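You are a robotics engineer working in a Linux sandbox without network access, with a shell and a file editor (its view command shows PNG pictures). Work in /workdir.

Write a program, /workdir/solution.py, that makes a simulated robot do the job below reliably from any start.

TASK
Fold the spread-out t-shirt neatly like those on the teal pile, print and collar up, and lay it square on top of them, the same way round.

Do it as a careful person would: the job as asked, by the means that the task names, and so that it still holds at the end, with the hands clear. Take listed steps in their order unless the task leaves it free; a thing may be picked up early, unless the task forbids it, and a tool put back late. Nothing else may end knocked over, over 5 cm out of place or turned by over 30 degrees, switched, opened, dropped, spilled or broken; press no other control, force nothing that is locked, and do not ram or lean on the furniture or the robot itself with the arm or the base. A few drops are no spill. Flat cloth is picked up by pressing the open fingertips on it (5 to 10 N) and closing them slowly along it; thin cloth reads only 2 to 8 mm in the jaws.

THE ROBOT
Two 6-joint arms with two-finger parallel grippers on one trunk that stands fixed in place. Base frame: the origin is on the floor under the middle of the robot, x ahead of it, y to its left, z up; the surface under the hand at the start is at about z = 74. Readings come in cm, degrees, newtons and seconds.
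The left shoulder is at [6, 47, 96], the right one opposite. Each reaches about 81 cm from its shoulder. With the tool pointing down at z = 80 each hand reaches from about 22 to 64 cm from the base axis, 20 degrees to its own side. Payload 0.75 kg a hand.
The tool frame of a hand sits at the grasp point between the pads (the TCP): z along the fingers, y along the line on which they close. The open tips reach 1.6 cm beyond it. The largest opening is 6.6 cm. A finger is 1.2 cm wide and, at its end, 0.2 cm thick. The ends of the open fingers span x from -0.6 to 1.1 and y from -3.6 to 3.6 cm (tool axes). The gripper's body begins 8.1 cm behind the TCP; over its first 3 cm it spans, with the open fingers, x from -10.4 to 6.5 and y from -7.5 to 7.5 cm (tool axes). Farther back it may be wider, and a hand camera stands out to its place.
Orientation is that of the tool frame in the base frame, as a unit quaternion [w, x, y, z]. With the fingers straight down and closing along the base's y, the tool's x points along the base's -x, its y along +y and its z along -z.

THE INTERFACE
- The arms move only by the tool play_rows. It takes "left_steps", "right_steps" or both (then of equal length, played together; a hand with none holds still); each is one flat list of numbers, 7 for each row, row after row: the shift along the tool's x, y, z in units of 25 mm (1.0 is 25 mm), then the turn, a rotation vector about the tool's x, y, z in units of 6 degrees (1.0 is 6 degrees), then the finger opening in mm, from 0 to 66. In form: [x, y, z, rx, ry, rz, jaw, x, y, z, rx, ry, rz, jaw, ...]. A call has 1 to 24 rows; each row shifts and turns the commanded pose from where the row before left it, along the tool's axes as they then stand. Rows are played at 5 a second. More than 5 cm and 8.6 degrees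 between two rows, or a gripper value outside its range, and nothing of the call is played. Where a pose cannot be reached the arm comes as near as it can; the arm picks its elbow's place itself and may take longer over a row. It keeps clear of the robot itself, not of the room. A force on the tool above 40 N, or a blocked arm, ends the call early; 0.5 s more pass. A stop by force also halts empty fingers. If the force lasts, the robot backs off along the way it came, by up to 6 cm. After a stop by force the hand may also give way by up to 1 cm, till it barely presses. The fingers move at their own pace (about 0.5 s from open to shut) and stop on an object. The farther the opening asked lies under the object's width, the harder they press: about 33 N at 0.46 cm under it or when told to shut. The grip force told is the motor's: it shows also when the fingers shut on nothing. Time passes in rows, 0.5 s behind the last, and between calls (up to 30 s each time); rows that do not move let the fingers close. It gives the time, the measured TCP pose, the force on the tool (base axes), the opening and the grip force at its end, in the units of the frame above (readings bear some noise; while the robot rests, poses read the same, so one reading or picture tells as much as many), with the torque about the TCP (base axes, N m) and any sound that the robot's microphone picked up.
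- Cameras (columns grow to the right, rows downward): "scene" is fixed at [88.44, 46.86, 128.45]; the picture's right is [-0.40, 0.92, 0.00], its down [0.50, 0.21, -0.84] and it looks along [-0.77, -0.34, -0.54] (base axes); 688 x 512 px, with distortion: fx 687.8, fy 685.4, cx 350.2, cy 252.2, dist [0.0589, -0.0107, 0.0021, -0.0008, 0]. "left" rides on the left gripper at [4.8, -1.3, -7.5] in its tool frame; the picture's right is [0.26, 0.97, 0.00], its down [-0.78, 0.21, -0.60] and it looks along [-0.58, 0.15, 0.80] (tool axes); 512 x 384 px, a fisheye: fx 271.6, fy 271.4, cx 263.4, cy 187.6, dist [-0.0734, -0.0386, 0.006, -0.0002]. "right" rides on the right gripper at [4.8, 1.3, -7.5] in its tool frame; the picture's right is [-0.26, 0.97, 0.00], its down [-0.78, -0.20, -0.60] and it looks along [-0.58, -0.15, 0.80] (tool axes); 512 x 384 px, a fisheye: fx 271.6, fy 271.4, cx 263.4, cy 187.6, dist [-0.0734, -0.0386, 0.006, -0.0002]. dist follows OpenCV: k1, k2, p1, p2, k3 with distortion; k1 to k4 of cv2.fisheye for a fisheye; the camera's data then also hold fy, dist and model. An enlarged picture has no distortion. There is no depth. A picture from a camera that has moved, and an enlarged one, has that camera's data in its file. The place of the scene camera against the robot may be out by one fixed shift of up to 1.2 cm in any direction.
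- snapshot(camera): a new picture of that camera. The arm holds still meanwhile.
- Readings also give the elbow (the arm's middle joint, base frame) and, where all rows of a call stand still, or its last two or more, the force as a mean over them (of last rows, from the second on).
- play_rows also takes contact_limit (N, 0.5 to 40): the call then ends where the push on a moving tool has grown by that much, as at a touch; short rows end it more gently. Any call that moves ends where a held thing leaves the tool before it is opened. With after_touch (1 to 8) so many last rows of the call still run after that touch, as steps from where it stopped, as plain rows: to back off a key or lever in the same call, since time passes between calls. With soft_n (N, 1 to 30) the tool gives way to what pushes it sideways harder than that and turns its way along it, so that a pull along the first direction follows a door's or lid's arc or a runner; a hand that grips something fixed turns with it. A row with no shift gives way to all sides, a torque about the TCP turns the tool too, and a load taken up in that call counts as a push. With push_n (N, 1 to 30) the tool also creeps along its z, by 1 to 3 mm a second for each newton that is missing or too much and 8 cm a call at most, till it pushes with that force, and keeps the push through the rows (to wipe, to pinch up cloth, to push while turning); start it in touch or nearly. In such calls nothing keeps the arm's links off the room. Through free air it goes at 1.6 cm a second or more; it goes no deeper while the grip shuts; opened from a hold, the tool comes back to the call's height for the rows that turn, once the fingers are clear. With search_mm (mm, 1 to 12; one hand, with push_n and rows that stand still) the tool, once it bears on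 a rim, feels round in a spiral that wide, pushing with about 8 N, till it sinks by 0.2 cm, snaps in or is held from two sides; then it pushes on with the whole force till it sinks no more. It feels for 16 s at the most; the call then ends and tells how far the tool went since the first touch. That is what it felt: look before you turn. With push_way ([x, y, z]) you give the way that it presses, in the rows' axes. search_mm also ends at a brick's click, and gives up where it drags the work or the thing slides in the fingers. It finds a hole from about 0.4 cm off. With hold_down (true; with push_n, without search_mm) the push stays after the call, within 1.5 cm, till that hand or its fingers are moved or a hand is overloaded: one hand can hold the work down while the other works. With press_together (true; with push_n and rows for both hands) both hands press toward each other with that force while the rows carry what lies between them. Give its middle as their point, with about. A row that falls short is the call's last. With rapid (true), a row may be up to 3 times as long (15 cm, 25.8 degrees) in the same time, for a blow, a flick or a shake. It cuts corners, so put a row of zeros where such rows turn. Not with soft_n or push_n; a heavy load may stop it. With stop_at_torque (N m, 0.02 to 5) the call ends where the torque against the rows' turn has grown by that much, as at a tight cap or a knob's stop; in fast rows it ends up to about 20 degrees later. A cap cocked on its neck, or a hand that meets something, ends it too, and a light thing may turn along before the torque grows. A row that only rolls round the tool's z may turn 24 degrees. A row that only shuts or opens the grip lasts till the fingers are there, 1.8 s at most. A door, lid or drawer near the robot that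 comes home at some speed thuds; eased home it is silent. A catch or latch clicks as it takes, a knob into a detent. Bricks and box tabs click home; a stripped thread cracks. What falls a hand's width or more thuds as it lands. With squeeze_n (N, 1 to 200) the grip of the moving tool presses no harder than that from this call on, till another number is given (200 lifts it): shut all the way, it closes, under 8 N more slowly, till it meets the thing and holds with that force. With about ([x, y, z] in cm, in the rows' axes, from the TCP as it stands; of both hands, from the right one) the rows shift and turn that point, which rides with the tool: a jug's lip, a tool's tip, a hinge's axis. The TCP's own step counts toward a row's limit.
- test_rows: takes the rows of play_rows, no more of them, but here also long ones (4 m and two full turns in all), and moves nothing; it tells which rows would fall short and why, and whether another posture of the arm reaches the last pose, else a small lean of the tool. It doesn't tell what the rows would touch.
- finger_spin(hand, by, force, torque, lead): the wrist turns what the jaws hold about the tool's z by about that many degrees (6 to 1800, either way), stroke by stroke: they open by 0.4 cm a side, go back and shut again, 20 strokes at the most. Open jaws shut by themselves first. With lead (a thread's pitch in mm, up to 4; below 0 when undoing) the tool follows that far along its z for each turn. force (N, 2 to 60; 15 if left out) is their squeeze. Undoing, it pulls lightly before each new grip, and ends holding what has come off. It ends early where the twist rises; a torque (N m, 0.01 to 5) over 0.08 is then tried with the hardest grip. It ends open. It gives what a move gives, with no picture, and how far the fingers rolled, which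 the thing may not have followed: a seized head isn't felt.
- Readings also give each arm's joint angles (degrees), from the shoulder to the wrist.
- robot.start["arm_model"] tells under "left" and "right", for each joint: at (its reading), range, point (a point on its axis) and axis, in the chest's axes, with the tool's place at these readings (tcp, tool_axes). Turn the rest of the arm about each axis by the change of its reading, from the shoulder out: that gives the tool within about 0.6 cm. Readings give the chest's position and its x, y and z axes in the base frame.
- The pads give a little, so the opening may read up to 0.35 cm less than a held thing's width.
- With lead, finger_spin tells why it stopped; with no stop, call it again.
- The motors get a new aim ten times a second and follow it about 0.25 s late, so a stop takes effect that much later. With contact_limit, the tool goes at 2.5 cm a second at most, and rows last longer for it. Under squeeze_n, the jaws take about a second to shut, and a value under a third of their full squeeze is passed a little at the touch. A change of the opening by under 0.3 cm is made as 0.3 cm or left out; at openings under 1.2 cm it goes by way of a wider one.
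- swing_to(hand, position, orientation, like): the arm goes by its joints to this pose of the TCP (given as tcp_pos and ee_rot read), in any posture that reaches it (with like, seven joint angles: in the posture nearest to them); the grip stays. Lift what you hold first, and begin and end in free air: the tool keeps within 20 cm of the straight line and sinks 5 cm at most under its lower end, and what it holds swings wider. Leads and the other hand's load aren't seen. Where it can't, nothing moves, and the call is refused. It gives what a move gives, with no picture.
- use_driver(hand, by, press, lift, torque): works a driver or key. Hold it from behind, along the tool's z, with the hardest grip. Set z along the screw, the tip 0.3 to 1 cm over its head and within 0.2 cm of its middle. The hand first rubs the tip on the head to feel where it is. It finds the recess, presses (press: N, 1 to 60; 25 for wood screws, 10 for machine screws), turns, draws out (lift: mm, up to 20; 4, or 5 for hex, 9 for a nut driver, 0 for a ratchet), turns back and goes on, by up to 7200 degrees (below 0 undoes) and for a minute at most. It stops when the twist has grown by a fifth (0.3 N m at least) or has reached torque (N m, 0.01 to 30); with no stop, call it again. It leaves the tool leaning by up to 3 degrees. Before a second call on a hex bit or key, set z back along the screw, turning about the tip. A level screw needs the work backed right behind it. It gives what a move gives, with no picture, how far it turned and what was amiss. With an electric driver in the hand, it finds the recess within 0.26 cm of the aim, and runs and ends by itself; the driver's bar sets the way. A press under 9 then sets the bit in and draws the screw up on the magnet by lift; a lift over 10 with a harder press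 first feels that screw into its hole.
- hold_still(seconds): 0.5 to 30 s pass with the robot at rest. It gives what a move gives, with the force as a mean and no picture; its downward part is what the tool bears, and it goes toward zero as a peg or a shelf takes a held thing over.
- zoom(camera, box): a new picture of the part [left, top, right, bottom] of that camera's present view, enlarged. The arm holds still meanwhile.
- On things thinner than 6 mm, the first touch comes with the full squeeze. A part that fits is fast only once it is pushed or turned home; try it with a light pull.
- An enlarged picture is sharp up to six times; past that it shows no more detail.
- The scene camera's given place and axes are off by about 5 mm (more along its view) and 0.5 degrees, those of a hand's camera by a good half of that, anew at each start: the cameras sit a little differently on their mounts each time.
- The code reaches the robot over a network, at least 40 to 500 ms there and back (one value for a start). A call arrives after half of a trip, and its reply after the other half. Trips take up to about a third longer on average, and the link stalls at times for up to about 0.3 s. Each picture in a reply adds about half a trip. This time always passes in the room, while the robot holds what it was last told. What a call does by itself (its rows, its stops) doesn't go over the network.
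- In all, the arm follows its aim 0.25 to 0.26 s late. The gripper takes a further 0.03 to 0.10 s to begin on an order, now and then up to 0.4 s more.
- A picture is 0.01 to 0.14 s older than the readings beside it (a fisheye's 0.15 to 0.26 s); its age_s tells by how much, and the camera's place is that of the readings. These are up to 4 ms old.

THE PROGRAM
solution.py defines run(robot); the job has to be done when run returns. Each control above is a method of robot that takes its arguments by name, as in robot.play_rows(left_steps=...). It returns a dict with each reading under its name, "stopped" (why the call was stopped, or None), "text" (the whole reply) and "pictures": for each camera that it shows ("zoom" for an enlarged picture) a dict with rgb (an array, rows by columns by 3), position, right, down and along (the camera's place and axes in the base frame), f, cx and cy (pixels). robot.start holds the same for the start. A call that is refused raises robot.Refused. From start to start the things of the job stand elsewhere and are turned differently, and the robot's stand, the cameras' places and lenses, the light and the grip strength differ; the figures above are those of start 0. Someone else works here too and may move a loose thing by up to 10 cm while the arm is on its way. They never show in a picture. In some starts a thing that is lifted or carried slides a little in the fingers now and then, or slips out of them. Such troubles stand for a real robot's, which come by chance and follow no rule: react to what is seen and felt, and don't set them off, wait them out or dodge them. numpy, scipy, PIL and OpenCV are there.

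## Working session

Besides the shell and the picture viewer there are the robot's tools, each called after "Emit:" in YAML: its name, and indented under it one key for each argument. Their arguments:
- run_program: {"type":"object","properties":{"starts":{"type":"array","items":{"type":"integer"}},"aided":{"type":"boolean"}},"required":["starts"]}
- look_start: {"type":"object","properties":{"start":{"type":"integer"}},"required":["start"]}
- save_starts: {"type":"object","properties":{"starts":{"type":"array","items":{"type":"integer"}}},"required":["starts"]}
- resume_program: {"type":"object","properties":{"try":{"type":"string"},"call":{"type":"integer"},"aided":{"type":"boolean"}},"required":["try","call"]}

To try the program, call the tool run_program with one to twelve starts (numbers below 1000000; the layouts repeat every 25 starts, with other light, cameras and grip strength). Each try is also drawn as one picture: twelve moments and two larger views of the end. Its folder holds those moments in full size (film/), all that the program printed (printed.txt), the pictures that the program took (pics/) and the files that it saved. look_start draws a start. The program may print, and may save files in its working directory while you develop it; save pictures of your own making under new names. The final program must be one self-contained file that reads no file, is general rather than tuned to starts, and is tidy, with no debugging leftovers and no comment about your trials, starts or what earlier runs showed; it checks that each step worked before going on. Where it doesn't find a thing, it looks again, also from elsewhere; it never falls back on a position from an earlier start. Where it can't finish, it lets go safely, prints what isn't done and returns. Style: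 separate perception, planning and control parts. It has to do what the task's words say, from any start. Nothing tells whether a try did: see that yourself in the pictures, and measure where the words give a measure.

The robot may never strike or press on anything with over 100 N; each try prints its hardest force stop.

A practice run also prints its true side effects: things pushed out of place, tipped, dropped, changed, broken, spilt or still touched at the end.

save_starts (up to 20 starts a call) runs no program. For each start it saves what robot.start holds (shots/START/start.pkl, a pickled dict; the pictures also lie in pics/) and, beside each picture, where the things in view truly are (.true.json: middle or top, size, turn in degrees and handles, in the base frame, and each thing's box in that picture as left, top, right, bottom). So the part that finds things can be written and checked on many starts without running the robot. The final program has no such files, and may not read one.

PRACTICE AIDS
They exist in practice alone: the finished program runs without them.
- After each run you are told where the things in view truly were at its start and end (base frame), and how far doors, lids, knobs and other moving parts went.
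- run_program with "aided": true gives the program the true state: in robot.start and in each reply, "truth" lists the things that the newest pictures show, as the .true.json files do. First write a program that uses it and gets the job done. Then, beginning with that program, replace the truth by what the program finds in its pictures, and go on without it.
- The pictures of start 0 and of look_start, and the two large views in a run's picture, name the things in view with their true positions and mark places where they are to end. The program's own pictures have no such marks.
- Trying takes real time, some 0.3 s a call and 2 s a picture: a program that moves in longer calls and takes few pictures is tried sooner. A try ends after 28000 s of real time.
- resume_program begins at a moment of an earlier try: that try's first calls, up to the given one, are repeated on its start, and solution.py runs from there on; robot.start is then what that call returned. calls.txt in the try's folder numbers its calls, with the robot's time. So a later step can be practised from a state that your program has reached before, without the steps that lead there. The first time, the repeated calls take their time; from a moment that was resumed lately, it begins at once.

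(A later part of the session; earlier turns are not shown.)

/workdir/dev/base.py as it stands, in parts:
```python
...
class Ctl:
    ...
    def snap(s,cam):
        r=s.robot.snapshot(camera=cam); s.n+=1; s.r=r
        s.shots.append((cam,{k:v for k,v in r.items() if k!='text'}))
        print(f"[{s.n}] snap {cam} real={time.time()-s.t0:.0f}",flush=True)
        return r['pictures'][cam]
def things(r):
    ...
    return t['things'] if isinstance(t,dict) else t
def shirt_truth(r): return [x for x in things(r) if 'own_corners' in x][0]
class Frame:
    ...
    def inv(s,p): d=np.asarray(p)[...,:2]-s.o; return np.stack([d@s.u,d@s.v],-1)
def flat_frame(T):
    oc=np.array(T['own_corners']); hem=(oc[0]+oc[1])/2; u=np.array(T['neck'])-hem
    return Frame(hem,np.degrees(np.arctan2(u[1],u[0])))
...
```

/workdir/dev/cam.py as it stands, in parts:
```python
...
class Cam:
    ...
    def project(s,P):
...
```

Emit:
run_program:
  starts: [0,3,4,6,9,10]
  aided: true

```text
start 0: the program ran to its end; ended at 37 s after 46 calls; force stops 0; side effects: none; picture: runs/006_start0/film.png
truly, at the start (base frame, cm): spread teal t-shirt middle [47.7, 17.6, 74.2], its own corners (two of the hem, then the upper outer ends) [[27.3, -2.3, 74.2], [22.4, 30.6, 74.2], [55.3, 44.2, 74.3], [62.8, -5.7, 74.3]], the middle of its top edge [67.8, 20.6, 74.2], 100% lying open; folded teal t-shirt middle [38.1, -22.5, 77.1], turned -89.0 degrees; folded teal t-shirt middle [38.0, -23.3, 75.0], turned -91.0 degrees
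truly, at the end (base frame, cm): spread teal t-shirt middle [47.7, 17.6, 74.2], its own corners (two of the hem, then the upper outer ends) [[27.3, -2.3, 74.2], [22.4, 30.6, 74.2], [55.3, 44.2, 74.3], [62.8, -5.7, 74.3]], the middle of its top edge [67.8, 20.6, 74.2], 100% lying open; folded teal t-shirt middle [38.1, -22.5, 77.1], turned -89.0 degrees; folded teal t-shirt middle [38.0, -23.3, 75.0], turned -91.0 degrees
    r p=[ 34.9 -10.2 105.2] dp=[-0.1 -0.2  0.2] dR=[ 0.3 -0.1 -0.4] F=[-3.6, -5.2, -3.3] op=6.61 g=0.1 q=[51, 23, 0, 56, 0, 100, -7]
[8] snap left real=26
[9] snap right real=28
[10 t=13.2 real=30] pose 
    l p=[ 45.1  34.8 109.3] dp=[ 0.1 -0.2 -0.7] dR=[0.5 0.8 0.1] F=[-1.3, 0.3, -2.7] op=6.61 g=0.0 q=[17, 12, 0, 64, 0, 104, -62]
    r p=[ 45.  -10.2 100.2] dp=[-0.  -0.2  0.2] dR=[ 0.2  0.1 -0.2] F=[-6.5, -5.2, -3.0] op=6.61 g=0.1 q=[43, 42, 0, 33, 0, 104, -46]
[11] snap left real=32
[12] snap right real=33
[13 t=17.9 real=37] pose 
    l p=[45.   4.9 99.9] dp=[-0.  -0.1 -0.1] dR=[ 0.4 -0.1 -0.4] F=[-6.0, 4.4, -1.6] op=6.61 g=0.1 q=[47, 46, 0, 27, 0, 99, 86]
    r p=[29.8  0.  95.1] dp=[-0.2  0.   0.1] dR=[-0.   0.1  0.5] F=[0.8, 0.0, 0.5] op=6.61 g=0.0 q=[63, 36, 0, 52, 0, 90, 22]
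[14] snap left real=39
[15] snap right real=41
[16 t=20.8 real=43] pose 
    l p=[50.1 20.  99.2] dp=[ 0.1 -0.  -0.8] dR=[0.5 0.8 0.4] F=[6.3, -5.1, 1.7] op=6.61 g=0.1 q=[33, 27, 0, 62, -5, 83, 34]
    r p=[ 40.4 -24.9  99.4] dp=[ 0.4  0.1 -0.6] dR=[ 0.3  0.5 -0.2] F=[4.8, 2.7, 1.2] op=6.61 g=0.0 q=[32, 10, 0, 86, 0, 83, -57]
[17] snap left real=45
[18] snap right real=46
[19 t=24.1 real=48] pose 
    l p=[35.4 10.2 94.6] dp=[ 0.4  0.2 -0.4] dR=[ 1.  -0.3 -0.3] F=[2.7, -2.8, 1.7] op=6.61 g=0.0 q=[51, 24, 0, 75, 0, 81, 51]
    r p=[ 28.  -24.9 100. ] dp=[0.  0.1 0. ] dR=[0.5 0.3 0.3] F=[3.4, 2.0, 1.1] op=6.61 g=0.2 q=[44, -8, 0, 107, 0, 80, 24]
[20] snap left real=50
[21] snap right real=52
[22 t=26.8 real=54] pose 
    l p=[40.2 30.  89.4] dp=[ 0.2  0.  -0.6] dR=[0.5 0.4 0.3] F=[3.7, -2.2, -1.7] op=6.61 g=0.0 q=[26, 10, 0, 105, 0, 64, -17]
    r p=[ 44.8 -14.9  90.3] dp=[-0.2  0.1  0.3] dR=[ 0.6  0.3 -0.1] F=[-4.8, -3.9, -1.3] op=6.61 g=0.1 q=[39, 32, 0, 70, 0, 77, -20]
[23] snap left real=56
[24] snap right real=57
[25 t=31.6 real=61] pose 
    l p=[ 55.   25.1 110. ] dp=[-0.   0.1  0. ] dR=[-0.   0.2  0.1] F=[-6.8, 3.0, -4.3] op=6.61 g=0.1 q=[24, 35, 0, 26, 0, 105, 114]
    r p=[ 40.3 -19.9 114.1] dp=[ 0.3  0.1 -0.9] dR=[-0.2  1.3 -0.1] F=[0.2, 0.4, -3.1] op=6.61 g=0.1 q=[36, 14, 0, 53, 4, 105, -22]
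[26] snap left real=63
[27] snap right real=64
[28 t=36.5 real=68] pose 
    l p=[30.1 39.8 99.9] dp=[ 0.1 -0.2 -0.1] dR=[-0.3 -0.   0.1] F=[2.6, -1.9, 1.9] op=6.61 g=0.1 q=[16, -19, 0, 118, 0, 80, -28]
    r p=[ 29.9  -5.3 100.3] dp=[-0.1 -0.3  0.3] dR=[ 0.3 -0.2  0. ] F=[-2.1, -3.1, -1.3] op=6.61 g=0.1 q=[60, 24, 0, 62, 0, 91, 40]
[29] snap left real=70
[30] snap right real=72

start 3: the program ran to its end; ended at 33 s after 46 calls; force stops 0; side effects: none; picture: runs/006_start3/film.png
truly, at the start (base frame, cm): spread teal t-shirt middle [41.2, 14.2, 74.2], its own corners (two of the hem, then the upper outer ends) [[17.9, -2.3, 74.2], [18.2, 31.0, 74.2], [52.9, 39.3, 74.3], [52.5, -11.1, 74.3]], the middle of its top edge [61.5, 14.1, 74.2], 100% lying open; folded teal t-shirt middle [33.1, -27.5, 77.1], turned -89.0 degrees; folded teal t-shirt middle [33.0, -28.3, 75.0], turned -91.0 degrees
truly, at the end (base frame, cm): spread teal t-shirt middle [41.2, 14.2, 74.2], its own corners (two of the hem, then the upper outer ends) [[17.9, -2.3, 74.2], [18.2, 31.0, 74.2], [52.9, 39.3, 74.3], [52.5, -11.1, 74.3]], the middle of its top edge [61.5, 14.1, 74.2], 100% lying open; folded teal t-shirt middle [33.1, -27.5, 77.1], turned -89.0 degrees; folded teal t-shirt middle [33.0, -28.3, 75.0], turned -91.0 degrees
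  r p=[ 34.9 -10.1 105.1] dp=[-0.1 -0.1  0.1] dR=[ 0.2 -0.  -0.2] F=[-4.1, -4.9, -3.8] op=6.59 g=0.2 q=[51, 23, 0, 56, 0, 100, -7]
[8] snap left real=22
[9] snap right real=24
[10 t=10.6 real=25] pose 
    l p=[ 45.2  34.9 109. ] dp=[ 0.2 -0.1 -1. ] dR=[0.  1.3 0.2] F=[0.2, 0.6, -1.5] op=6.59 g=0.1 q=[17, 12, 0, 65, 0, 103, -62]
    r p=[ 44.8 -10.  100.2] dp=[-0.2  0.   0.2] dR=[ 0.2 -0.  -0.4] F=[-6.5, -5.9, -2.6] op=6.59 g=0.0 q=[43, 42, 0, 32, 0, 104, -46]
[11] snap left real=27
[12] snap right real=29
[13 t=15.0 real=32] pose 
    l p=[44.8  4.8 99.9] dp=[-0.2 -0.2 -0.1] dR=[ 0.   0.1 -0.4] F=[-4.8, 4.1, -2.4] op=6.59 g=0.0 q=[47, 45, 0, 27, 0, 98, 86]
    r p=[29.8 -0.  95.1] dp=[-0.2 -0.   0.1] dR=[-0.5  0.1  0.2] F=[0.3, -0.6, 0.0] op=6.59 g=0.0 q=[63, 37, 0, 52, 0, 91, 22]
[14] snap left real=34
[15] snap right real=35
[16 t=17.6 real=37] pose 
    l p=[50.1 19.7 98.9] dp=[ 0.1 -0.3 -1.1] dR=[0.3 1.2 0.1] F=[6.5, -4.0, 2.2] op=6.59 g=0.1 q=[33, 27, 0, 61, -5, 83, 34]
    r p=[ 40.2 -24.9  99.4] dp=[ 0.2  0.1 -0.6] dR=[ 0.1  0.6 -0.6] F=[4.6, 3.1, 0.0] op=6.59 g=0.1 q=[32, 10, 0, 86, 0, 83, -56]
[17] snap left real=39
[18] snap right real=40
[19 t=20.6 real=43] pose 
    l p=[35.  10.1 94.4] dp=[ 0.   0.1 -0.6] dR=[0.6 0.3 0. ] F=[3.2, -4.5, 0.8] op=6.59 g=0.1 q=[51, 24, 0, 75, 0, 81, 51]
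    r p=[ 28.2 -25.  100.1] dp=[ 0.2 -0.   0.1] dR=[0.2 0.4 0.3] F=[3.1, 2.5, 0.4] op=6.59 g=0.0 q=[44, -8, 0, 107, 0, 80, 24]
[20] snap left real=44
[21] snap right real=45
[22 t=23.1 real=47] pose 
    l p=[40.  30.  89.5] dp=[ 0.  -0.  -0.5] dR=[0.1 0.8 0.2] F=[4.7, -2.6, 1.1] op=6.59 g=0.0 q=[26, 10, 0, 105, 0, 64, -18]
    r p=[ 44.6 -14.9  90. ] dp=[-0.4  0.1  0. ] dR=[ 0.2  0.3 -0.4] F=[-3.6, -3.2, -1.0] op=6.59 g=0.1 q=[39, 32, 0, 70, 0, 77, -20]
[23] snap left real=49
[24] snap right real=51
[25 t=27.7 real=54] pose 
    l p=[ 55.   25.2 109.9] dp=[ 0.   0.2 -0.1] dR=[-0.6  0.3  0.2] F=[-6.8, 3.1, -3.9] op=6.59 g=0.1 q=[23, 35, 0, 27, 0, 104, 114]
    r p=[ 40.1 -19.9 114.1] dp=[ 0.1  0.1 -0.9] dR=[-0.7  1.3  0.2] F=[0.0, 0.8, -2.2] op=6.59 g=0.0 q=[36, 14, 0, 52, 4, 105, -22]
[26] snap left real=56
[27] snap right real=57
[28 t=32.3 real=62] pose 
    l p=[ 30.1  39.7 100. ] dp=[ 0.1 -0.3 -0. ] dR=[-0.7  0.3 -0. ] F=[3.9, -1.4, 1.1] op=6.59 g=0.2 q=[16, -19, 0, 118, 0, 81, -28]
    r p=[ 30.1  -5.3 100.3] dp=[ 0.1 -0.3  0.3] dR=[-0.2 -0.  -0.1] F=[-3.0, -5.1, -2.3] op=6.59 g=0.1 q=[60, 25, 0, 62, 0, 92, 40]
[29] snap left real=64
[30] snap right real=65

start 4: the program ran to its end; ended at 29 s after 30 calls; force stops 0; side effects: none; picture: runs/006_start4/film.png
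truly, at the start (base frame, cm): spread teal t-shirt middle [49.2, 20.3, 74.2], its own corners (two of the hem, then the upper outer ends) [[29.4, -0.2, 74.2], [23.5, 32.6, 74.2], [56.0, 47.2, 74.3], [65.0, -2.5, 74.3]], the middle of its top edge [69.2, 23.9, 74.2], 100% lying open; folded teal t-shirt middle [38.1, -22.5, 77.1], turned -89.0 degrees; folded teal t-shirt middle [38.0, -23.3, 75.0], turned -91.0 degrees
truly, at the end (base frame, cm): spread teal t-shirt middle [49.2, 20.3, 74.2], its own corners (two of the hem, then the upper outer ends) [[29.4, -0.2, 74.2], [23.5, 32.6, 74.2], [56.0, 47.2, 74.3], [65.0, -2.5, 74.3]], the middle of its top edge [69.2, 23.9, 74.2], 100% lying open; folded teal t-shirt middle [38.1, -22.5, 77.1], turned -89.0 degrees; folded teal t-shirt middle [38.0, -23.3, 75.0], turned -91.0 degrees
=[ 34.9 -10.3 105.4] dp=[-0.1 -0.3  0.4] dR=[ 0.2  0.3 -0.4] F=[-4.2, -4.1, -1.8] op=6.59 g=0.0 q=[51, 23, 0, 56, 0, 100, -7]
[8] snap left real=13
[9] snap right real=15
[10 t=8.7 real=17] pose 
    l p=[ 45.4  35.  109.1] dp=[ 0.4  0.  -0.9] dR=[0.3 0.5 0.4] F=[0.1, 0.1, -2.9] op=6.59 g=0.1 q=[17, 12, 0, 64, 0, 103, -62]
    r p=[ 44.7 -10.  100.3] dp=[-0.3  0.   0.3] dR=[ 0.6  0.1 -0.2] F=[-5.3, -4.7, -2.9] op=6.59 g=0.0 q=[43, 41, 0, 33, 0, 104, -46]
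[11] snap left real=18
[12] snap right real=20
[13 t=12.9 real=24] pose 
    l p=[ 44.7   5.  100. ] dp=[-0.3 -0.  -0. ] dR=[ 0.5 -0.  -0.2] F=[-5.9, 5.7, -3.2] op=6.59 g=0.1 q=[47, 44, 0, 29, 0, 98, 87]
    r p=[30.   0.2 95.3] dp=[-0.   0.2  0.3] dR=[ 0.1 -0.1  0.4] F=[0.3, 1.8, 0.6] op=6.59 g=0.0 q=[63, 37, 0, 52, 0, 90, 22]
[14] snap left real=26
[15] snap right real=27
[16 t=15.4 real=29] pose 
    l p=[50.1 20.3 98.9] dp=[ 0.1  0.3 -1.1] dR=[0.6 0.8 0.3] F=[5.5, -4.0, 1.0] op=6.59 g=0.1 q=[33, 26, 0, 63, -5, 82, 34]
    r p=[ 40.3 -24.8  99.6] dp=[ 0.3  0.2 -0.4] dR=[ 0.3  0.6 -0.3] F=[3.7, 2.0, 0.3] op=6.59 g=0.1 q=[32, 10, 0, 86, 0, 84, -57]
[17] snap left real=31
[18] snap right real=32
[19 t=18.2 real=34] pose 
    l p=[35.3 10.1 94.8] dp=[ 0.3  0.1 -0.2] dR=[ 0.8 -0.3 -0.3] F=[1.8, -3.5, 1.6] op=6.59 g=0.1 q=[51, 24, 0, 74, 0, 81, 51]
    r p=[ 28.1 -25.  100.1] dp=[ 0.1 -0.   0.1] dR=[0.3 0.4 0. ] F=[2.6, 2.1, 1.6] op=6.59 g=0.1 q=[44, -8, 0, 107, 0, 80, 24]
[20] snap left real=36
[21] snap right real=38
[22 t=20.4 real=40] pose 
    l p=[40.1 30.3 89.3] dp=[ 0.1  0.3 -0.7] dR=[0.3 0.4 0.3] F=[4.6, -2.7, -0.9] op=6.59 g=0.0 q=[26, 10, 0, 106, 0, 63, -18]
    r p=[ 44.7 -15.   90.4] dp=[-0.3  0.   0.4] dR=[ 0.4  0.2 -0.3] F=[-4.0, -2.7, -1.0] op=6.59 g=0.1 q=[39, 31, 0, 70, 0, 77, -20]
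[23] snap left real=41
[24] snap right real=42
[25 t=24.8 real=45] pose 
    l p=[ 54.9  25.  110.1] dp=[-0.1 -0.   0.1] dR=[ 0.  -0.2  0.1] F=[-6.6, 2.5, -3.2] op=6.59 g=0.0 q=[24, 35, 0, 26, 0, 104, 114]
    r p=[ 40.2 -20.  114.4] dp=[ 0.2  0.  -0.6] dR=[-0.4  0.9  0.1] F=[0.2, 0.1, -1.7] op=6.59 g=0.0 q=[36, 13, 0, 52, 4, 105, -22]
[26] snap left real=47
[27] snap right real=49
[28 t=29.2 real=52] pose 
    l p=[ 29.9  39.9 100.2] dp=[-0.1 -0.1  0.2] dR=[-0.2  0.1  0.4] F=[2.3, -1.4, 0.7] op=6.59 g=0.1 q=[16, -20, 0, 118, 0, 81, -28]
    r p=[ 29.9  -5.1 100.3] dp=[-0.1 -0.1  0.3] dR=[ 0.2 -0.1  0. ] F=[-1.9, -2.1, -0.9] op=6.59 g=0.1 q=[60, 25, 0, 62, 0, 92, 40]
[29] snap left real=54
[30] snap right real=55

start 6: the program ran to its end; ended at 33 s after 30 calls; force stops 0; side effects: none; picture: runs/006_start6/film.png
truly, at the start (base frame, cm): spread teal t-shirt middle [49.4, 21.9, 74.2], its own corners (two of the hem, then the upper outer ends) [[24.5, 8.1, 74.2], [28.4, 41.2, 74.2], [63.8, 45.7, 74.3], [57.8, -4.5, 74.3]], the middle of its top edge [69.5, 19.6, 74.2], 100% lying open; folded teal t-shirt middle [38.1, -22.5, 77.1], turned -89.0 degrees; folded teal t-shirt middle [38.0, -23.3, 75.0], turned -91.0 degrees
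truly, at the end (base frame, cm): spread teal t-shirt middle [49.4, 21.9, 74.2], its own corners (two of the hem, then the upper outer ends) [[24.5, 8.1, 74.2], [28.4, 41.2, 74.2], [63.8, 45.7, 74.3], [57.8, -4.5, 74.3]], the middle of its top edge [69.5, 19.6, 74.2], 100% lying open; folded teal t-shirt middle [38.1, -22.5, 77.1], turned -89.0 degrees; folded teal t-shirt middle [38.0, -23.3, 75.0], turned -91.0 degrees
, -1]
    r p=[ 34.9 -10.2 105.3] dp=[-0.1 -0.2  0.3] dR=[ 0.3  0.  -0.3] F=[-3.7, -4.3, -2.1] op=6.59 g=0.1 q=[51, 23, 0, 56, 0, 100, -8]
[8] snap left real=13
[9] snap right real=15
[10 t=9.3 real=17] pose 
    l p=[ 45.   35.  109.3] dp=[-0.  -0.  -0.7] dR=[0.2 1.  0.4] F=[-0.4, -0.2, -2.2] op=6.59 g=0.0 q=[17, 11, 0, 65, 0, 104, -62]
    r p=[ 44.8 -10.  100.1] dp=[-0.2 -0.   0.1] dR=[ 0.2  0.2 -0.3] F=[-4.7, -5.0, -2.3] op=6.59 g=0.0 q=[43, 42, 0, 33, 0, 104, -46]
[11] snap left real=19
[12] snap right real=20
[13 t=14.1 real=24] pose 
    l p=[45.   5.1 99.8] dp=[-0.   0.1 -0.2] dR=[0.2 0.1 0.1] F=[-3.3, 3.6, -1.7] op=6.59 g=0.1 q=[47, 45, 0, 28, 0, 98, 87]
    r p=[30.  -0.1 95. ] dp=[ 0.  -0.1  0. ] dR=[-0.   0.1  0.2] F=[0.1, -1.5, 0.2] op=6.59 g=0.0 q=[62, 36, 0, 52, 0, 90, 22]
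[14] snap left real=27
[15] snap right real=28
[16 t=16.8 real=30] pose 
    l p=[50.2 20.  98.8] dp=[ 0.2  0.  -1.2] dR=[0.6 0.9 0.3] F=[5.3, -3.7, 1.2] op=6.59 g=0.1 q=[33, 27, 0, 62, -5, 83, 34]
    r p=[ 40.1 -24.9  99.4] dp=[ 0.1  0.1 -0.6] dR=[ 0.2  0.6 -0.5] F=[4.5, 2.0, -1.3] op=6.59 g=0.0 q=[32, 9, 0, 87, 0, 83, -57]
[17] snap left real=32
[18] snap right real=33
[19 t=20.0 real=36] pose 
    l p=[35.2  9.8 94.7] dp=[ 0.2 -0.2 -0.3] dR=[ 0.6 -0.2  0.1] F=[2.5, -3.4, 1.6] op=6.59 g=0.1 q=[52, 24, 0, 74, 0, 81, 52]
    r p=[ 28. -25. 100.] dp=[ 0.  0. -0.] dR=[0.2 0.3 0.1] F=[3.7, 2.1, 0.4] op=6.59 g=0.1 q=[44, -8, 0, 107, 0, 80, 24]
[20] snap left real=38
[21] snap right real=39
[22 t=22.5 real=41] pose 
    l p=[40.  29.9 89.6] dp=[ 0.  -0.1 -0.4] dR=[0.3 0.7 0.4] F=[3.3, -3.0, -0.4] op=6.59 g=0.1 q=[26, 10, 0, 105, 0, 64, -18]
    r p=[ 44.9 -15.   90.2] dp=[-0.1 -0.   0.2] dR=[ 0.4  0.2 -0.2] F=[-3.4, -2.5, -1.0] op=6.59 g=0.2 q=[39, 32, 0, 70, 0, 77, -20]
[23] snap left real=43
[24] snap right real=44
[25 t=27.3 real=48] pose 
    l p=[ 55.   25.2 110. ] dp=[ 0.   0.2 -0. ] dR=[-0.2  0.3  0. ] F=[1.5, -0.8, 1.6] op=6.59 g=0.0 q=[23, 35, 0, 25, 0, 105, 113]
    r p=[ 40.3 -19.9 114.2] dp=[ 0.3  0.1 -0.8] dR=[-0.1  1.  -0.1] F=[0.1, 0.0, -1.9] op=6.59 g=0.0 q=[36, 13, 0, 53, 4, 104, -22]
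[26] snap left real=50
[27] snap right real=52
[28 t=32.1 real=56] pose 
    l p=[30.1 39.8 99.9] dp=[ 0.1 -0.2 -0.1] dR=[-0.4  0.3  0.5] F=[3.9, -0.3, 1.6] op=6.59 g=0.0 q=[16, -19, 0, 118, 0, 81, -28]
    r p=[ 30.   -5.2 100.3] dp=[ 0.  -0.2  0.3] dR=[ 0.1 -0.5  0.3] F=[-2.4, -3.6, -1.0] op=6.59 g=0.0 q=[60, 25, 0, 62, 0, 92, 39]
[29] snap left real=57
[30] snap right real=58

start 9: the program ran to its end; ended at 37 s after 30 calls; force stops 0; side effects: none; picture: runs/006_start9/film.png
truly, at the start (base frame, cm): spread teal t-shirt middle [49.1, 20.3, 74.2], its own corners (two of the hem, then the upper outer ends) [[28.2, 0.9, 74.2], [24.1, 33.9, 74.2], [57.4, 46.7, 74.3], [63.6, -3.3, 74.3]], the middle of its top edge [69.2, 22.8, 74.2], 100% lying open; folded teal t-shirt middle [38.1, -22.5, 77.1], turned -89.0 degrees; folded teal t-shirt middle [38.0, -23.3, 75.0], turned -91.0 degrees
truly, at the end (base frame, cm): spread teal t-shirt middle [49.1, 20.3, 74.2], its own corners (two of the hem, then the upper outer ends) [[28.2, 0.9, 74.2], [24.1, 33.9, 74.2], [57.4, 46.7, 74.3], [63.6, -3.3, 74.3]], the middle of its top edge [69.2, 22.8, 74.2], 100% lying open; folded teal t-shirt middle [38.1, -22.5, 77.1], turned -89.0 degrees; folded teal t-shirt middle [38.0, -23.3, 75.0], turned -91.0 degrees
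 -1]
    r p=[ 35.  -10.3 105.2] dp=[ 0.  -0.3  0.2] dR=[ 0.5  0.1 -0.5] F=[-2.1, -3.3, -1.8] op=6.6 g=0.2 q=[51, 23, 0, 56, 0, 100, -8]
[8] snap left real=14
[9] snap right real=16
[10 t=10.6 real=18] pose 
    l p=[ 45.2  35.  109.3] dp=[ 0.2  0.  -0.7] dR=[0.2 1.  0.1] F=[0.5, 0.0, -2.6] op=6.6 g=0.1 q=[17, 12, 0, 65, 0, 103, -62]
    r p=[ 44.8 -10.1 100.2] dp=[-0.2 -0.1  0.2] dR=[ 0.2  0.1 -0.6] F=[-6.6, -5.5, -2.4] op=6.6 g=0.0 q=[43, 41, 0, 34, 0, 104, -45]
[11] snap left real=20
[12] snap right real=21
[13 t=15.5 real=25] pose 
    l p=[ 45.    4.9 100.1] dp=[ 0.  -0.1  0.1] dR=[ 0.1  0.2 -0.4] F=[-4.5, 5.8, -2.2] op=6.6 g=0.1 q=[47, 47, 0, 24, 0, 100, 86]
    r p=[30.   0.1 95.2] dp=[-0.   0.1  0.2] dR=[ 0.1  0.1 -0.1] F=[0.1, 0.4, 1.5] op=6.6 g=0.0 q=[62, 37, 0, 51, 0, 91, 23]
[14] snap left real=27
[15] snap right real=29
[16 t=18.8 real=31] pose 
    l p=[50.2 19.8 98.8] dp=[ 0.2 -0.2 -1.2] dR=[0.5 1.1 0. ] F=[6.2, -3.9, 1.2] op=6.6 g=0.0 q=[33, 27, 0, 61, -5, 83, 34]
    r p=[ 40.1 -24.9  99.5] dp=[ 0.1  0.1 -0.5] dR=[ 0.2  0.7 -0.5] F=[4.0, 2.4, 0.6] op=6.6 g=0.1 q=[32, 9, 0, 86, 0, 83, -56]
[17] snap left real=33
[18] snap right real=34
[19 t=22.3 real=37] pose 
    l p=[35.  10.  94.4] dp=[ 0.  -0.  -0.6] dR=[ 0.7 -0.  -0.2] F=[2.8, -4.3, 1.2] op=6.6 g=0.0 q=[52, 24, 0, 75, 0, 80, 51]
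    r p=[ 28.1 -24.9 100. ] dp=[ 0.1  0.1 -0. ] dR=[ 0.2  0.3 -0.1] F=[2.4, 1.5, 2.1] op=6.6 g=0.0 q=[44, -8, 0, 107, 0, 80, 24]
[20] snap left real=39
[21] snap right real=41
[22 t=25.3 real=42] pose 
    l p=[40.  29.7 89.5] dp=[-0.  -0.3 -0.5] dR=[0.2 0.5 0.3] F=[4.2, -2.8, -0.3] op=6.6 g=0.0 q=[26, 10, 0, 105, 0, 64, -17]
    r p=[ 44.6 -14.8  90.2] dp=[-0.4  0.2  0.2] dR=[ 0.5  0.1 -0.1] F=[-4.5, -3.3, -1.1] op=6.6 g=0.1 q=[39, 32, 0, 70, 0, 77, -20]
[23] snap left real=44
[24] snap right real=45
[25 t=30.4 real=49] pose 
    l p=[ 55.   25.3 110. ] dp=[ 0.   0.3 -0. ] dR=[-0.1  0.2 -0.2] F=[-5.5, 2.5, -3.1] op=6.6 g=0.0 q=[23, 35, 0, 25, 0, 105, 113]
    r p=[ 40.1 -20.  114.2] dp=[ 0.1 -0.  -0.8] dR=[-0.3  1.1  0.1] F=[-0.1, -0.7, -2.2] op=6.6 g=0.0 q=[36, 13, 0, 53, 4, 104, -22]
[26] snap left real=52
[27] snap right real=53
[28 t=35.7 real=56] pose 
    l p=[29.9 39.8 99.8] dp=[-0.1 -0.2 -0.2] dR=[-0.2  0.3  0.3] F=[2.7, -1.2, 1.1] op=6.6 g=0.1 q=[16, -19, 0, 119, 0, 80, -28]
    r p=[ 30.   -5.3 100.2] dp=[ 0.  -0.3  0.2] dR=[-0.3 -0.2  0. ] F=[-2.3, -4.7, -1.2] op=6.6 g=0.1 q=[60, 25, 0, 62, 0, 92, 40]
[29] snap left real=59
[30] snap right real=60

start 10: the program ran to its end; ended at 45 s after 30 calls; force stops 0; side effects: none; picture: runs/006_start10/film.png
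truly, at the start (base frame, cm): spread teal t-shirt middle [43.5, 16.8, 74.2], its own corners (two of the hem, then the upper outer ends) [[18.9, 2.4, 74.2], [22.0, 35.6, 74.2], [57.3, 40.9, 74.3], [52.6, -9.4, 74.3]], the middle of its top edge [63.7, 14.9, 74.2], 100% lying open; folded teal t-shirt middle [33.1, -27.5, 77.1], turned -89.0 degrees; folded teal t-shirt middle [33.0, -28.3, 75.0], turned -91.0 degrees
truly, at the end (base frame, cm): spread teal t-shirt middle [43.5, 16.8, 74.2], its own corners (two of the hem, then the upper outer ends) [[18.9, 2.4, 74.2], [22.0, 35.6, 74.2], [57.3, 40.9, 74.3], [52.6, -9.4, 74.3]], the middle of its top edge [63.7, 14.9, 74.2], 100% lying open; folded teal t-shirt middle [33.1, -27.5, 77.1], turned -89.0 degrees; folded teal t-shirt middle [33.0, -28.3, 75.0], turned -91.0 degrees
 0, 96, -1]
    r p=[ 34.9 -10.1 105.3] dp=[-0.1 -0.1  0.3] dR=[ 0.3  0.  -0.2] F=[-3.9, -5.2, -1.7] op=6.6 g=0.0 q=[51, 23, 0, 55, 0, 100, -8]
[8] snap left real=16
[9] snap right real=18
[10 t=13.3 real=21] pose 
    l p=[ 45.1  35.1 109.4] dp=[ 0.1  0.1 -0.6] dR=[0.1 0.7 0.2] F=[-1.5, 0.1, -1.9] op=6.6 g=0.1 q=[16, 11, 0, 65, 0, 103, -62]
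    r p=[ 45.2  -9.9 100.5] dp=[0.2 0.1 0.5] dR=[ 0.6 -0.1 -0.2] F=[-6.1, -5.6, -2.3] op=6.6 g=0.0 q=[43, 44, 0, 29, 0, 106, -46]
[11] snap left real=23
[12] snap right real=24
[13 t=19.2 real=29] pose 
    l p=[ 45.    4.9 100. ] dp=[-0.  -0.1  0. ] dR=[ 0.1 -0.1  0. ] F=[-5.6, 4.9, -2.1] op=6.6 g=0.0 q=[47, 45, 0, 27, 0, 98, 87]
    r p=[30.   0.1 95.1] dp=[0.  0.1 0.1] dR=[-0.1  0.1  0.2] F=[1.6, 4.0, 1.3] op=6.6 g=0.0 q=[63, 37, 0, 51, 0, 90, 22]
[14] snap left real=31
[15] snap right real=33
[16 t=23.2 real=35] pose 
    l p=[50.1 19.7 98.8] dp=[ 0.1 -0.3 -1.2] dR=[0.7 1.1 0.4] F=[5.3, -4.9, 1.3] op=6.6 g=0.0 q=[34, 27, 0, 61, -5, 83, 34]
    r p=[ 40.4 -25.   99.8] dp=[ 0.4 -0.  -0.2] dR=[ 0.4  0.4 -0.2] F=[4.0, 1.7, 0.7] op=6.6 g=0.2 q=[32, 9, 0, 86, 0, 84, -57]
[17] snap left real=37
[18] snap right real=39
[19 t=27.7 real=42] pose 
    l p=[35.   9.7 94.6] dp=[-0.  -0.3 -0.4] dR=[ 0.8 -0.2  0. ] F=[1.7, -3.6, 1.4] op=6.6 g=0.1 q=[52, 24, 0, 74, 0, 81, 52]
    r p=[ 28.1 -25.   99.9] dp=[ 0.1  0.  -0.1] dR=[ 0.4  0.4 -0.2] F=[2.7, 2.1, 0.3] op=6.6 g=0.0 q=[44, -8, 0, 107, 0, 80, 24]
[20] snap left real=44
[21] snap right real=46
[22 t=31.5 real=48] pose 
    l p=[40.2 29.8 89.7] dp=[ 0.2 -0.2 -0.3] dR=[0.4 0.6 0.3] F=[4.1, -2.0, -0.1] op=6.6 g=0.1 q=[26, 10, 0, 105, 0, 65, -18]
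    r p=[ 44.8 -15.1  90.2] dp=[-0.2 -0.1  0.2] dR=[ 0.5  0.  -0.3] F=[-5.2, -3.3, -0.8] op=6.6 g=0.0 q=[39, 31, 0, 70, 0, 77, -20]
[23] snap left real=51
[24] snap right real=52
[25 t=37.6 real=56] pose 
    l p=[ 54.8  25.3 110. ] dp=[-0.2  0.3 -0. ] dR=[-0.3 -0.1 -0. ] F=[-4.7, 2.9, -3.5] op=6.6 g=0.2 q=[23, 33, 0, 30, 0, 103, 113]
    r p=[ 40.1 -20.  114.4] dp=[ 0.1 -0.  -0.6] dR=[-0.4  1.2  0.2] F=[-0.7, 0.5, -2.6] op=6.6 g=0.1 q=[36, 13, 0, 52, 4, 105, -22]
[26] snap left real=58
[27] snap right real=60
[28 t=43.7 real=64] pose 
    l p=[30.  39.8 99.8] dp=[ 0.  -0.2 -0.2] dR=[-0.4  0.3  0.3] F=[2.3, -1.6, 0.9] op=6.6 g=0.0 q=[16, -19, 0, 119, 0, 80, -28]
    r p=[ 29.9  -5.3 100.4] dp=[-0.1 -0.3  0.4] dR=[ 0.1 -0.3  0. ] F=[-2.1, -4.1, -2.7] op=6.6 g=0.0 q=[60, 24, 0, 62, 0, 92, 40]
[29] snap left real=67
[30] snap right real=69
```

```bash
cd /workdir/runs; ls; grep -E 'BAR|ARMS' 006_start3/printed.txt | cut -c1-330; grep -h '>>' 006_start*/printed.txt | sort | uniq -c
```

```text
002_start1
003_start0
004_start3
004_start7
004_start8
005_start3
006_start0
006_start10
006_start3
006_start4
006_start6
006_start9
BAR y 0 yaw 0 z 72.5 row1=33: ["right hand would fall short: row 11, 12, 13, 14, 15, 16, 17, 18, 19, 20 (row 11: the arm would meet the robot's body; short by 1.1 cm and 0.0 degrees; no clear posture reaches the last pose from here)"]
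BAR y 0 yaw 0 z 76 row1=33: ["right hand would fall short: row 15, 16, 17, 18, 19, 20 (row 15: the arm would meet the robot's body; short by 1.3 cm and 0.0 degrees; no clear posture reaches the last pose from here)"]
BAR y 0 yaw 45 z 72.5 row1=33: ["right hand would fall short: row 11, 12, 13, 14, 15, 16, 17, 18, 19, 20 (row 11: the arm would meet the robot's body; short by 1.0 cm and 0.0 degrees; no clear posture reaches the last pose from here)"]
BAR y 0 yaw 45 z 76 row1=33: ["right hand would fall short: row 11, 12, 13, 14, 15, 16, 17, 18, 19, 20 (row 11: the arm would meet the robot's body; short by 0.7 cm and 0.0 degrees; no clear posture reaches the last pose from here)"]
BAR y 0 yaw 90 z 72.5 row1=33: ["right hand would fall short: row 10, 11, 12, 13, 14, 15, 16, 17, 18, 19, 20 (row 10: the arm would meet the robot's body; short by 1.1 cm and 0.0 degrees; no clear posture reaches the last pose from here)"]
BAR y 0 yaw 90 z 76 row1=33: ["right hand would fall short: row 11, 12, 13, 14, 15, 16, 17, 18, 19, 20 (row 11: the arm would meet the robot's body; short by 0.5 cm and 0.0 degrees; no clear posture reaches the last pose from here)"]
BAR y -12 yaw 0 z 72.5 row1=33: ["right hand would fall short: row 11, 12, 13, 14, 15, 16, 17, 18, 19, 20 (row 11: the arm would meet the robot's body; short by 1.1 cm and 0.0 degrees; no clear posture reaches the last pose from here)"]
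BAR y -12 yaw 0 z 76 row1=33: ["right hand would fall short: row 14, 15, 16, 17, 18, 19, 20 (row 14: the arm would meet the robot's body; short by 0.4 cm and 0.0 degrees; no clear posture reaches the last pose from here)"]
BAR y -12 yaw 45 z 72.5 row1=33: ["right hand would fall short: row 11, 12, 13, 14, 15, 16, 17, 18, 19, 20 (row 11: the arm would meet the robot's body; short by 1.0 cm and 0.0 degrees; no clear posture reaches the last pose from here)"]
BAR y -12 yaw 45 z 76 row1=33: ["right hand would fall short: row 11, 12, 13, 14, 15, 16, 17, 18, 19, 20 (row 11: the arm would meet the robot's body; short by 0.7 cm and 0.0 degrees; no clear posture reaches the last pose from here)"]
BAR y -12 yaw 90 z 72.5 row1=33: ["right hand would fall short: row 10, 11, 12, 13, 14, 15, 16, 17, 18, 19, 20 (row 10: the arm would meet the robot's body; short by 1.2 cm and 0.0 degrees; no clear posture reaches the last pose from here)"]
BAR y -12 yaw 90 z 76 row1=33: ["right hand would fall short: row 11, 12, 13, 14, 15, 16, 17, 18, 19, 20 (row 11: the arm would meet the robot's body; short by 0.7 cm and 0.0 degrees; no clear posture reaches the last pose from here)"]
ARMS 0 0 row1=30 ['every row is in reach']
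ARMS -90 90 row1=30 ['every row is in reach']
ARMS 90 -90 row1=30 ['every row is in reach']
ARMS -45 45 row1=30 ['right hand would fall short: row 23 (row 23: the arm would meet the other arm; short by 0.5 cm and 0.0 degrees; another posture of the arm reaches the last pose)']
```

```bash
cd /workdir/dev && ls ../runs/006_start9; python3 - <<'E'
import pickle,numpy as np,cv2
from cam import *; from base import *
st,sh=pickle.load(open('../runs/006_start9/shots.pkl','rb'))
ims=[r['pictures'][c]['rgb'] for c,r in sh]
ims=[cv2.resize(i,(384,288),interpolation=cv2.INTER_AREA) for i in ims[0::2]+ims[1::2]]
cv2.imwrite('../pics/s.png',np.vstack([np.hstack(ims[i:i+4]) for i in range(0,20,4)])[:,:,::-1])
out=[]
for s in (9,11):
    st=pickle.load(open(f'../shots/{s}/start.pkl','rb'))
    import json
    T=json.load(open(f'../shots/{s}/pics/000_scene.true.json'))['things'][0]; F=flat_frame(T)
    cam=Cam(st['pictures']['scene'])
    U,V=np.meshgrid(np.arange(50,-5,-.08),np.arange(30,-30,-.08),indexing='ij')
    Pw=F.o+U[...,None]*F.u+V[...,None]*F.v
    uv=cam.project(np.dstack([Pw,np.full_like(U,74.3)])).astype(np.float32)
    im=cv2.remap(cam.rgb,uv[...,0],uv[...,1],cv2.INTER_CUBIC)
    for k in range(0,50,5): cv2.line(im,(0,int((50-k)/.08)),(15,int((50-k)/.08)),(255,0,0)); cv2.putText(im,str(k),(16,int((50-k)/.08)+4),0,.4,(255,0,0))
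    for k in range(-25,30,5): cv2.line(im,(int((30-k)/.08),0),(int((30-k)/.08),15),(255,0,0)); cv2.putText(im,str(k),(int((30-k)/.08)-8,28),0,.4,(255,0,0))
    for p in F.inv(np.array(T['own_corners']+[T['neck']])): cv2.circle(im,(int((30-p[1])/.08),int((50-p[0])/.08)),3,(255,0,0),-1)
    out.append(im)
    print(F.inv(np.array(T['own_corners']+[T['neck']])).round(2))
cv2.imwrite('../pics/t.png',np.hstack(out)[:,:,::-1])
E
```

```text
calls.txt
film
film.png
pics
printed.txt
shots.pkl
solution.py
[[-2.000e-02 -1.663e+01]
 [ 2.000e-02  1.663e+01]
 [ 3.465e+01  2.518e+01]
 [ 3.458e+01 -2.520e+01]
 [ 4.339e+01 -0.000e+00]]
[[-1.000e-02 -1.667e+01]
 [ 1.000e-02  1.667e+01]
 [ 3.470e+01  2.519e+01]
 [ 3.459e+01 -2.527e+01]
 [ 4.351e+01 -0.000e+00]]
```

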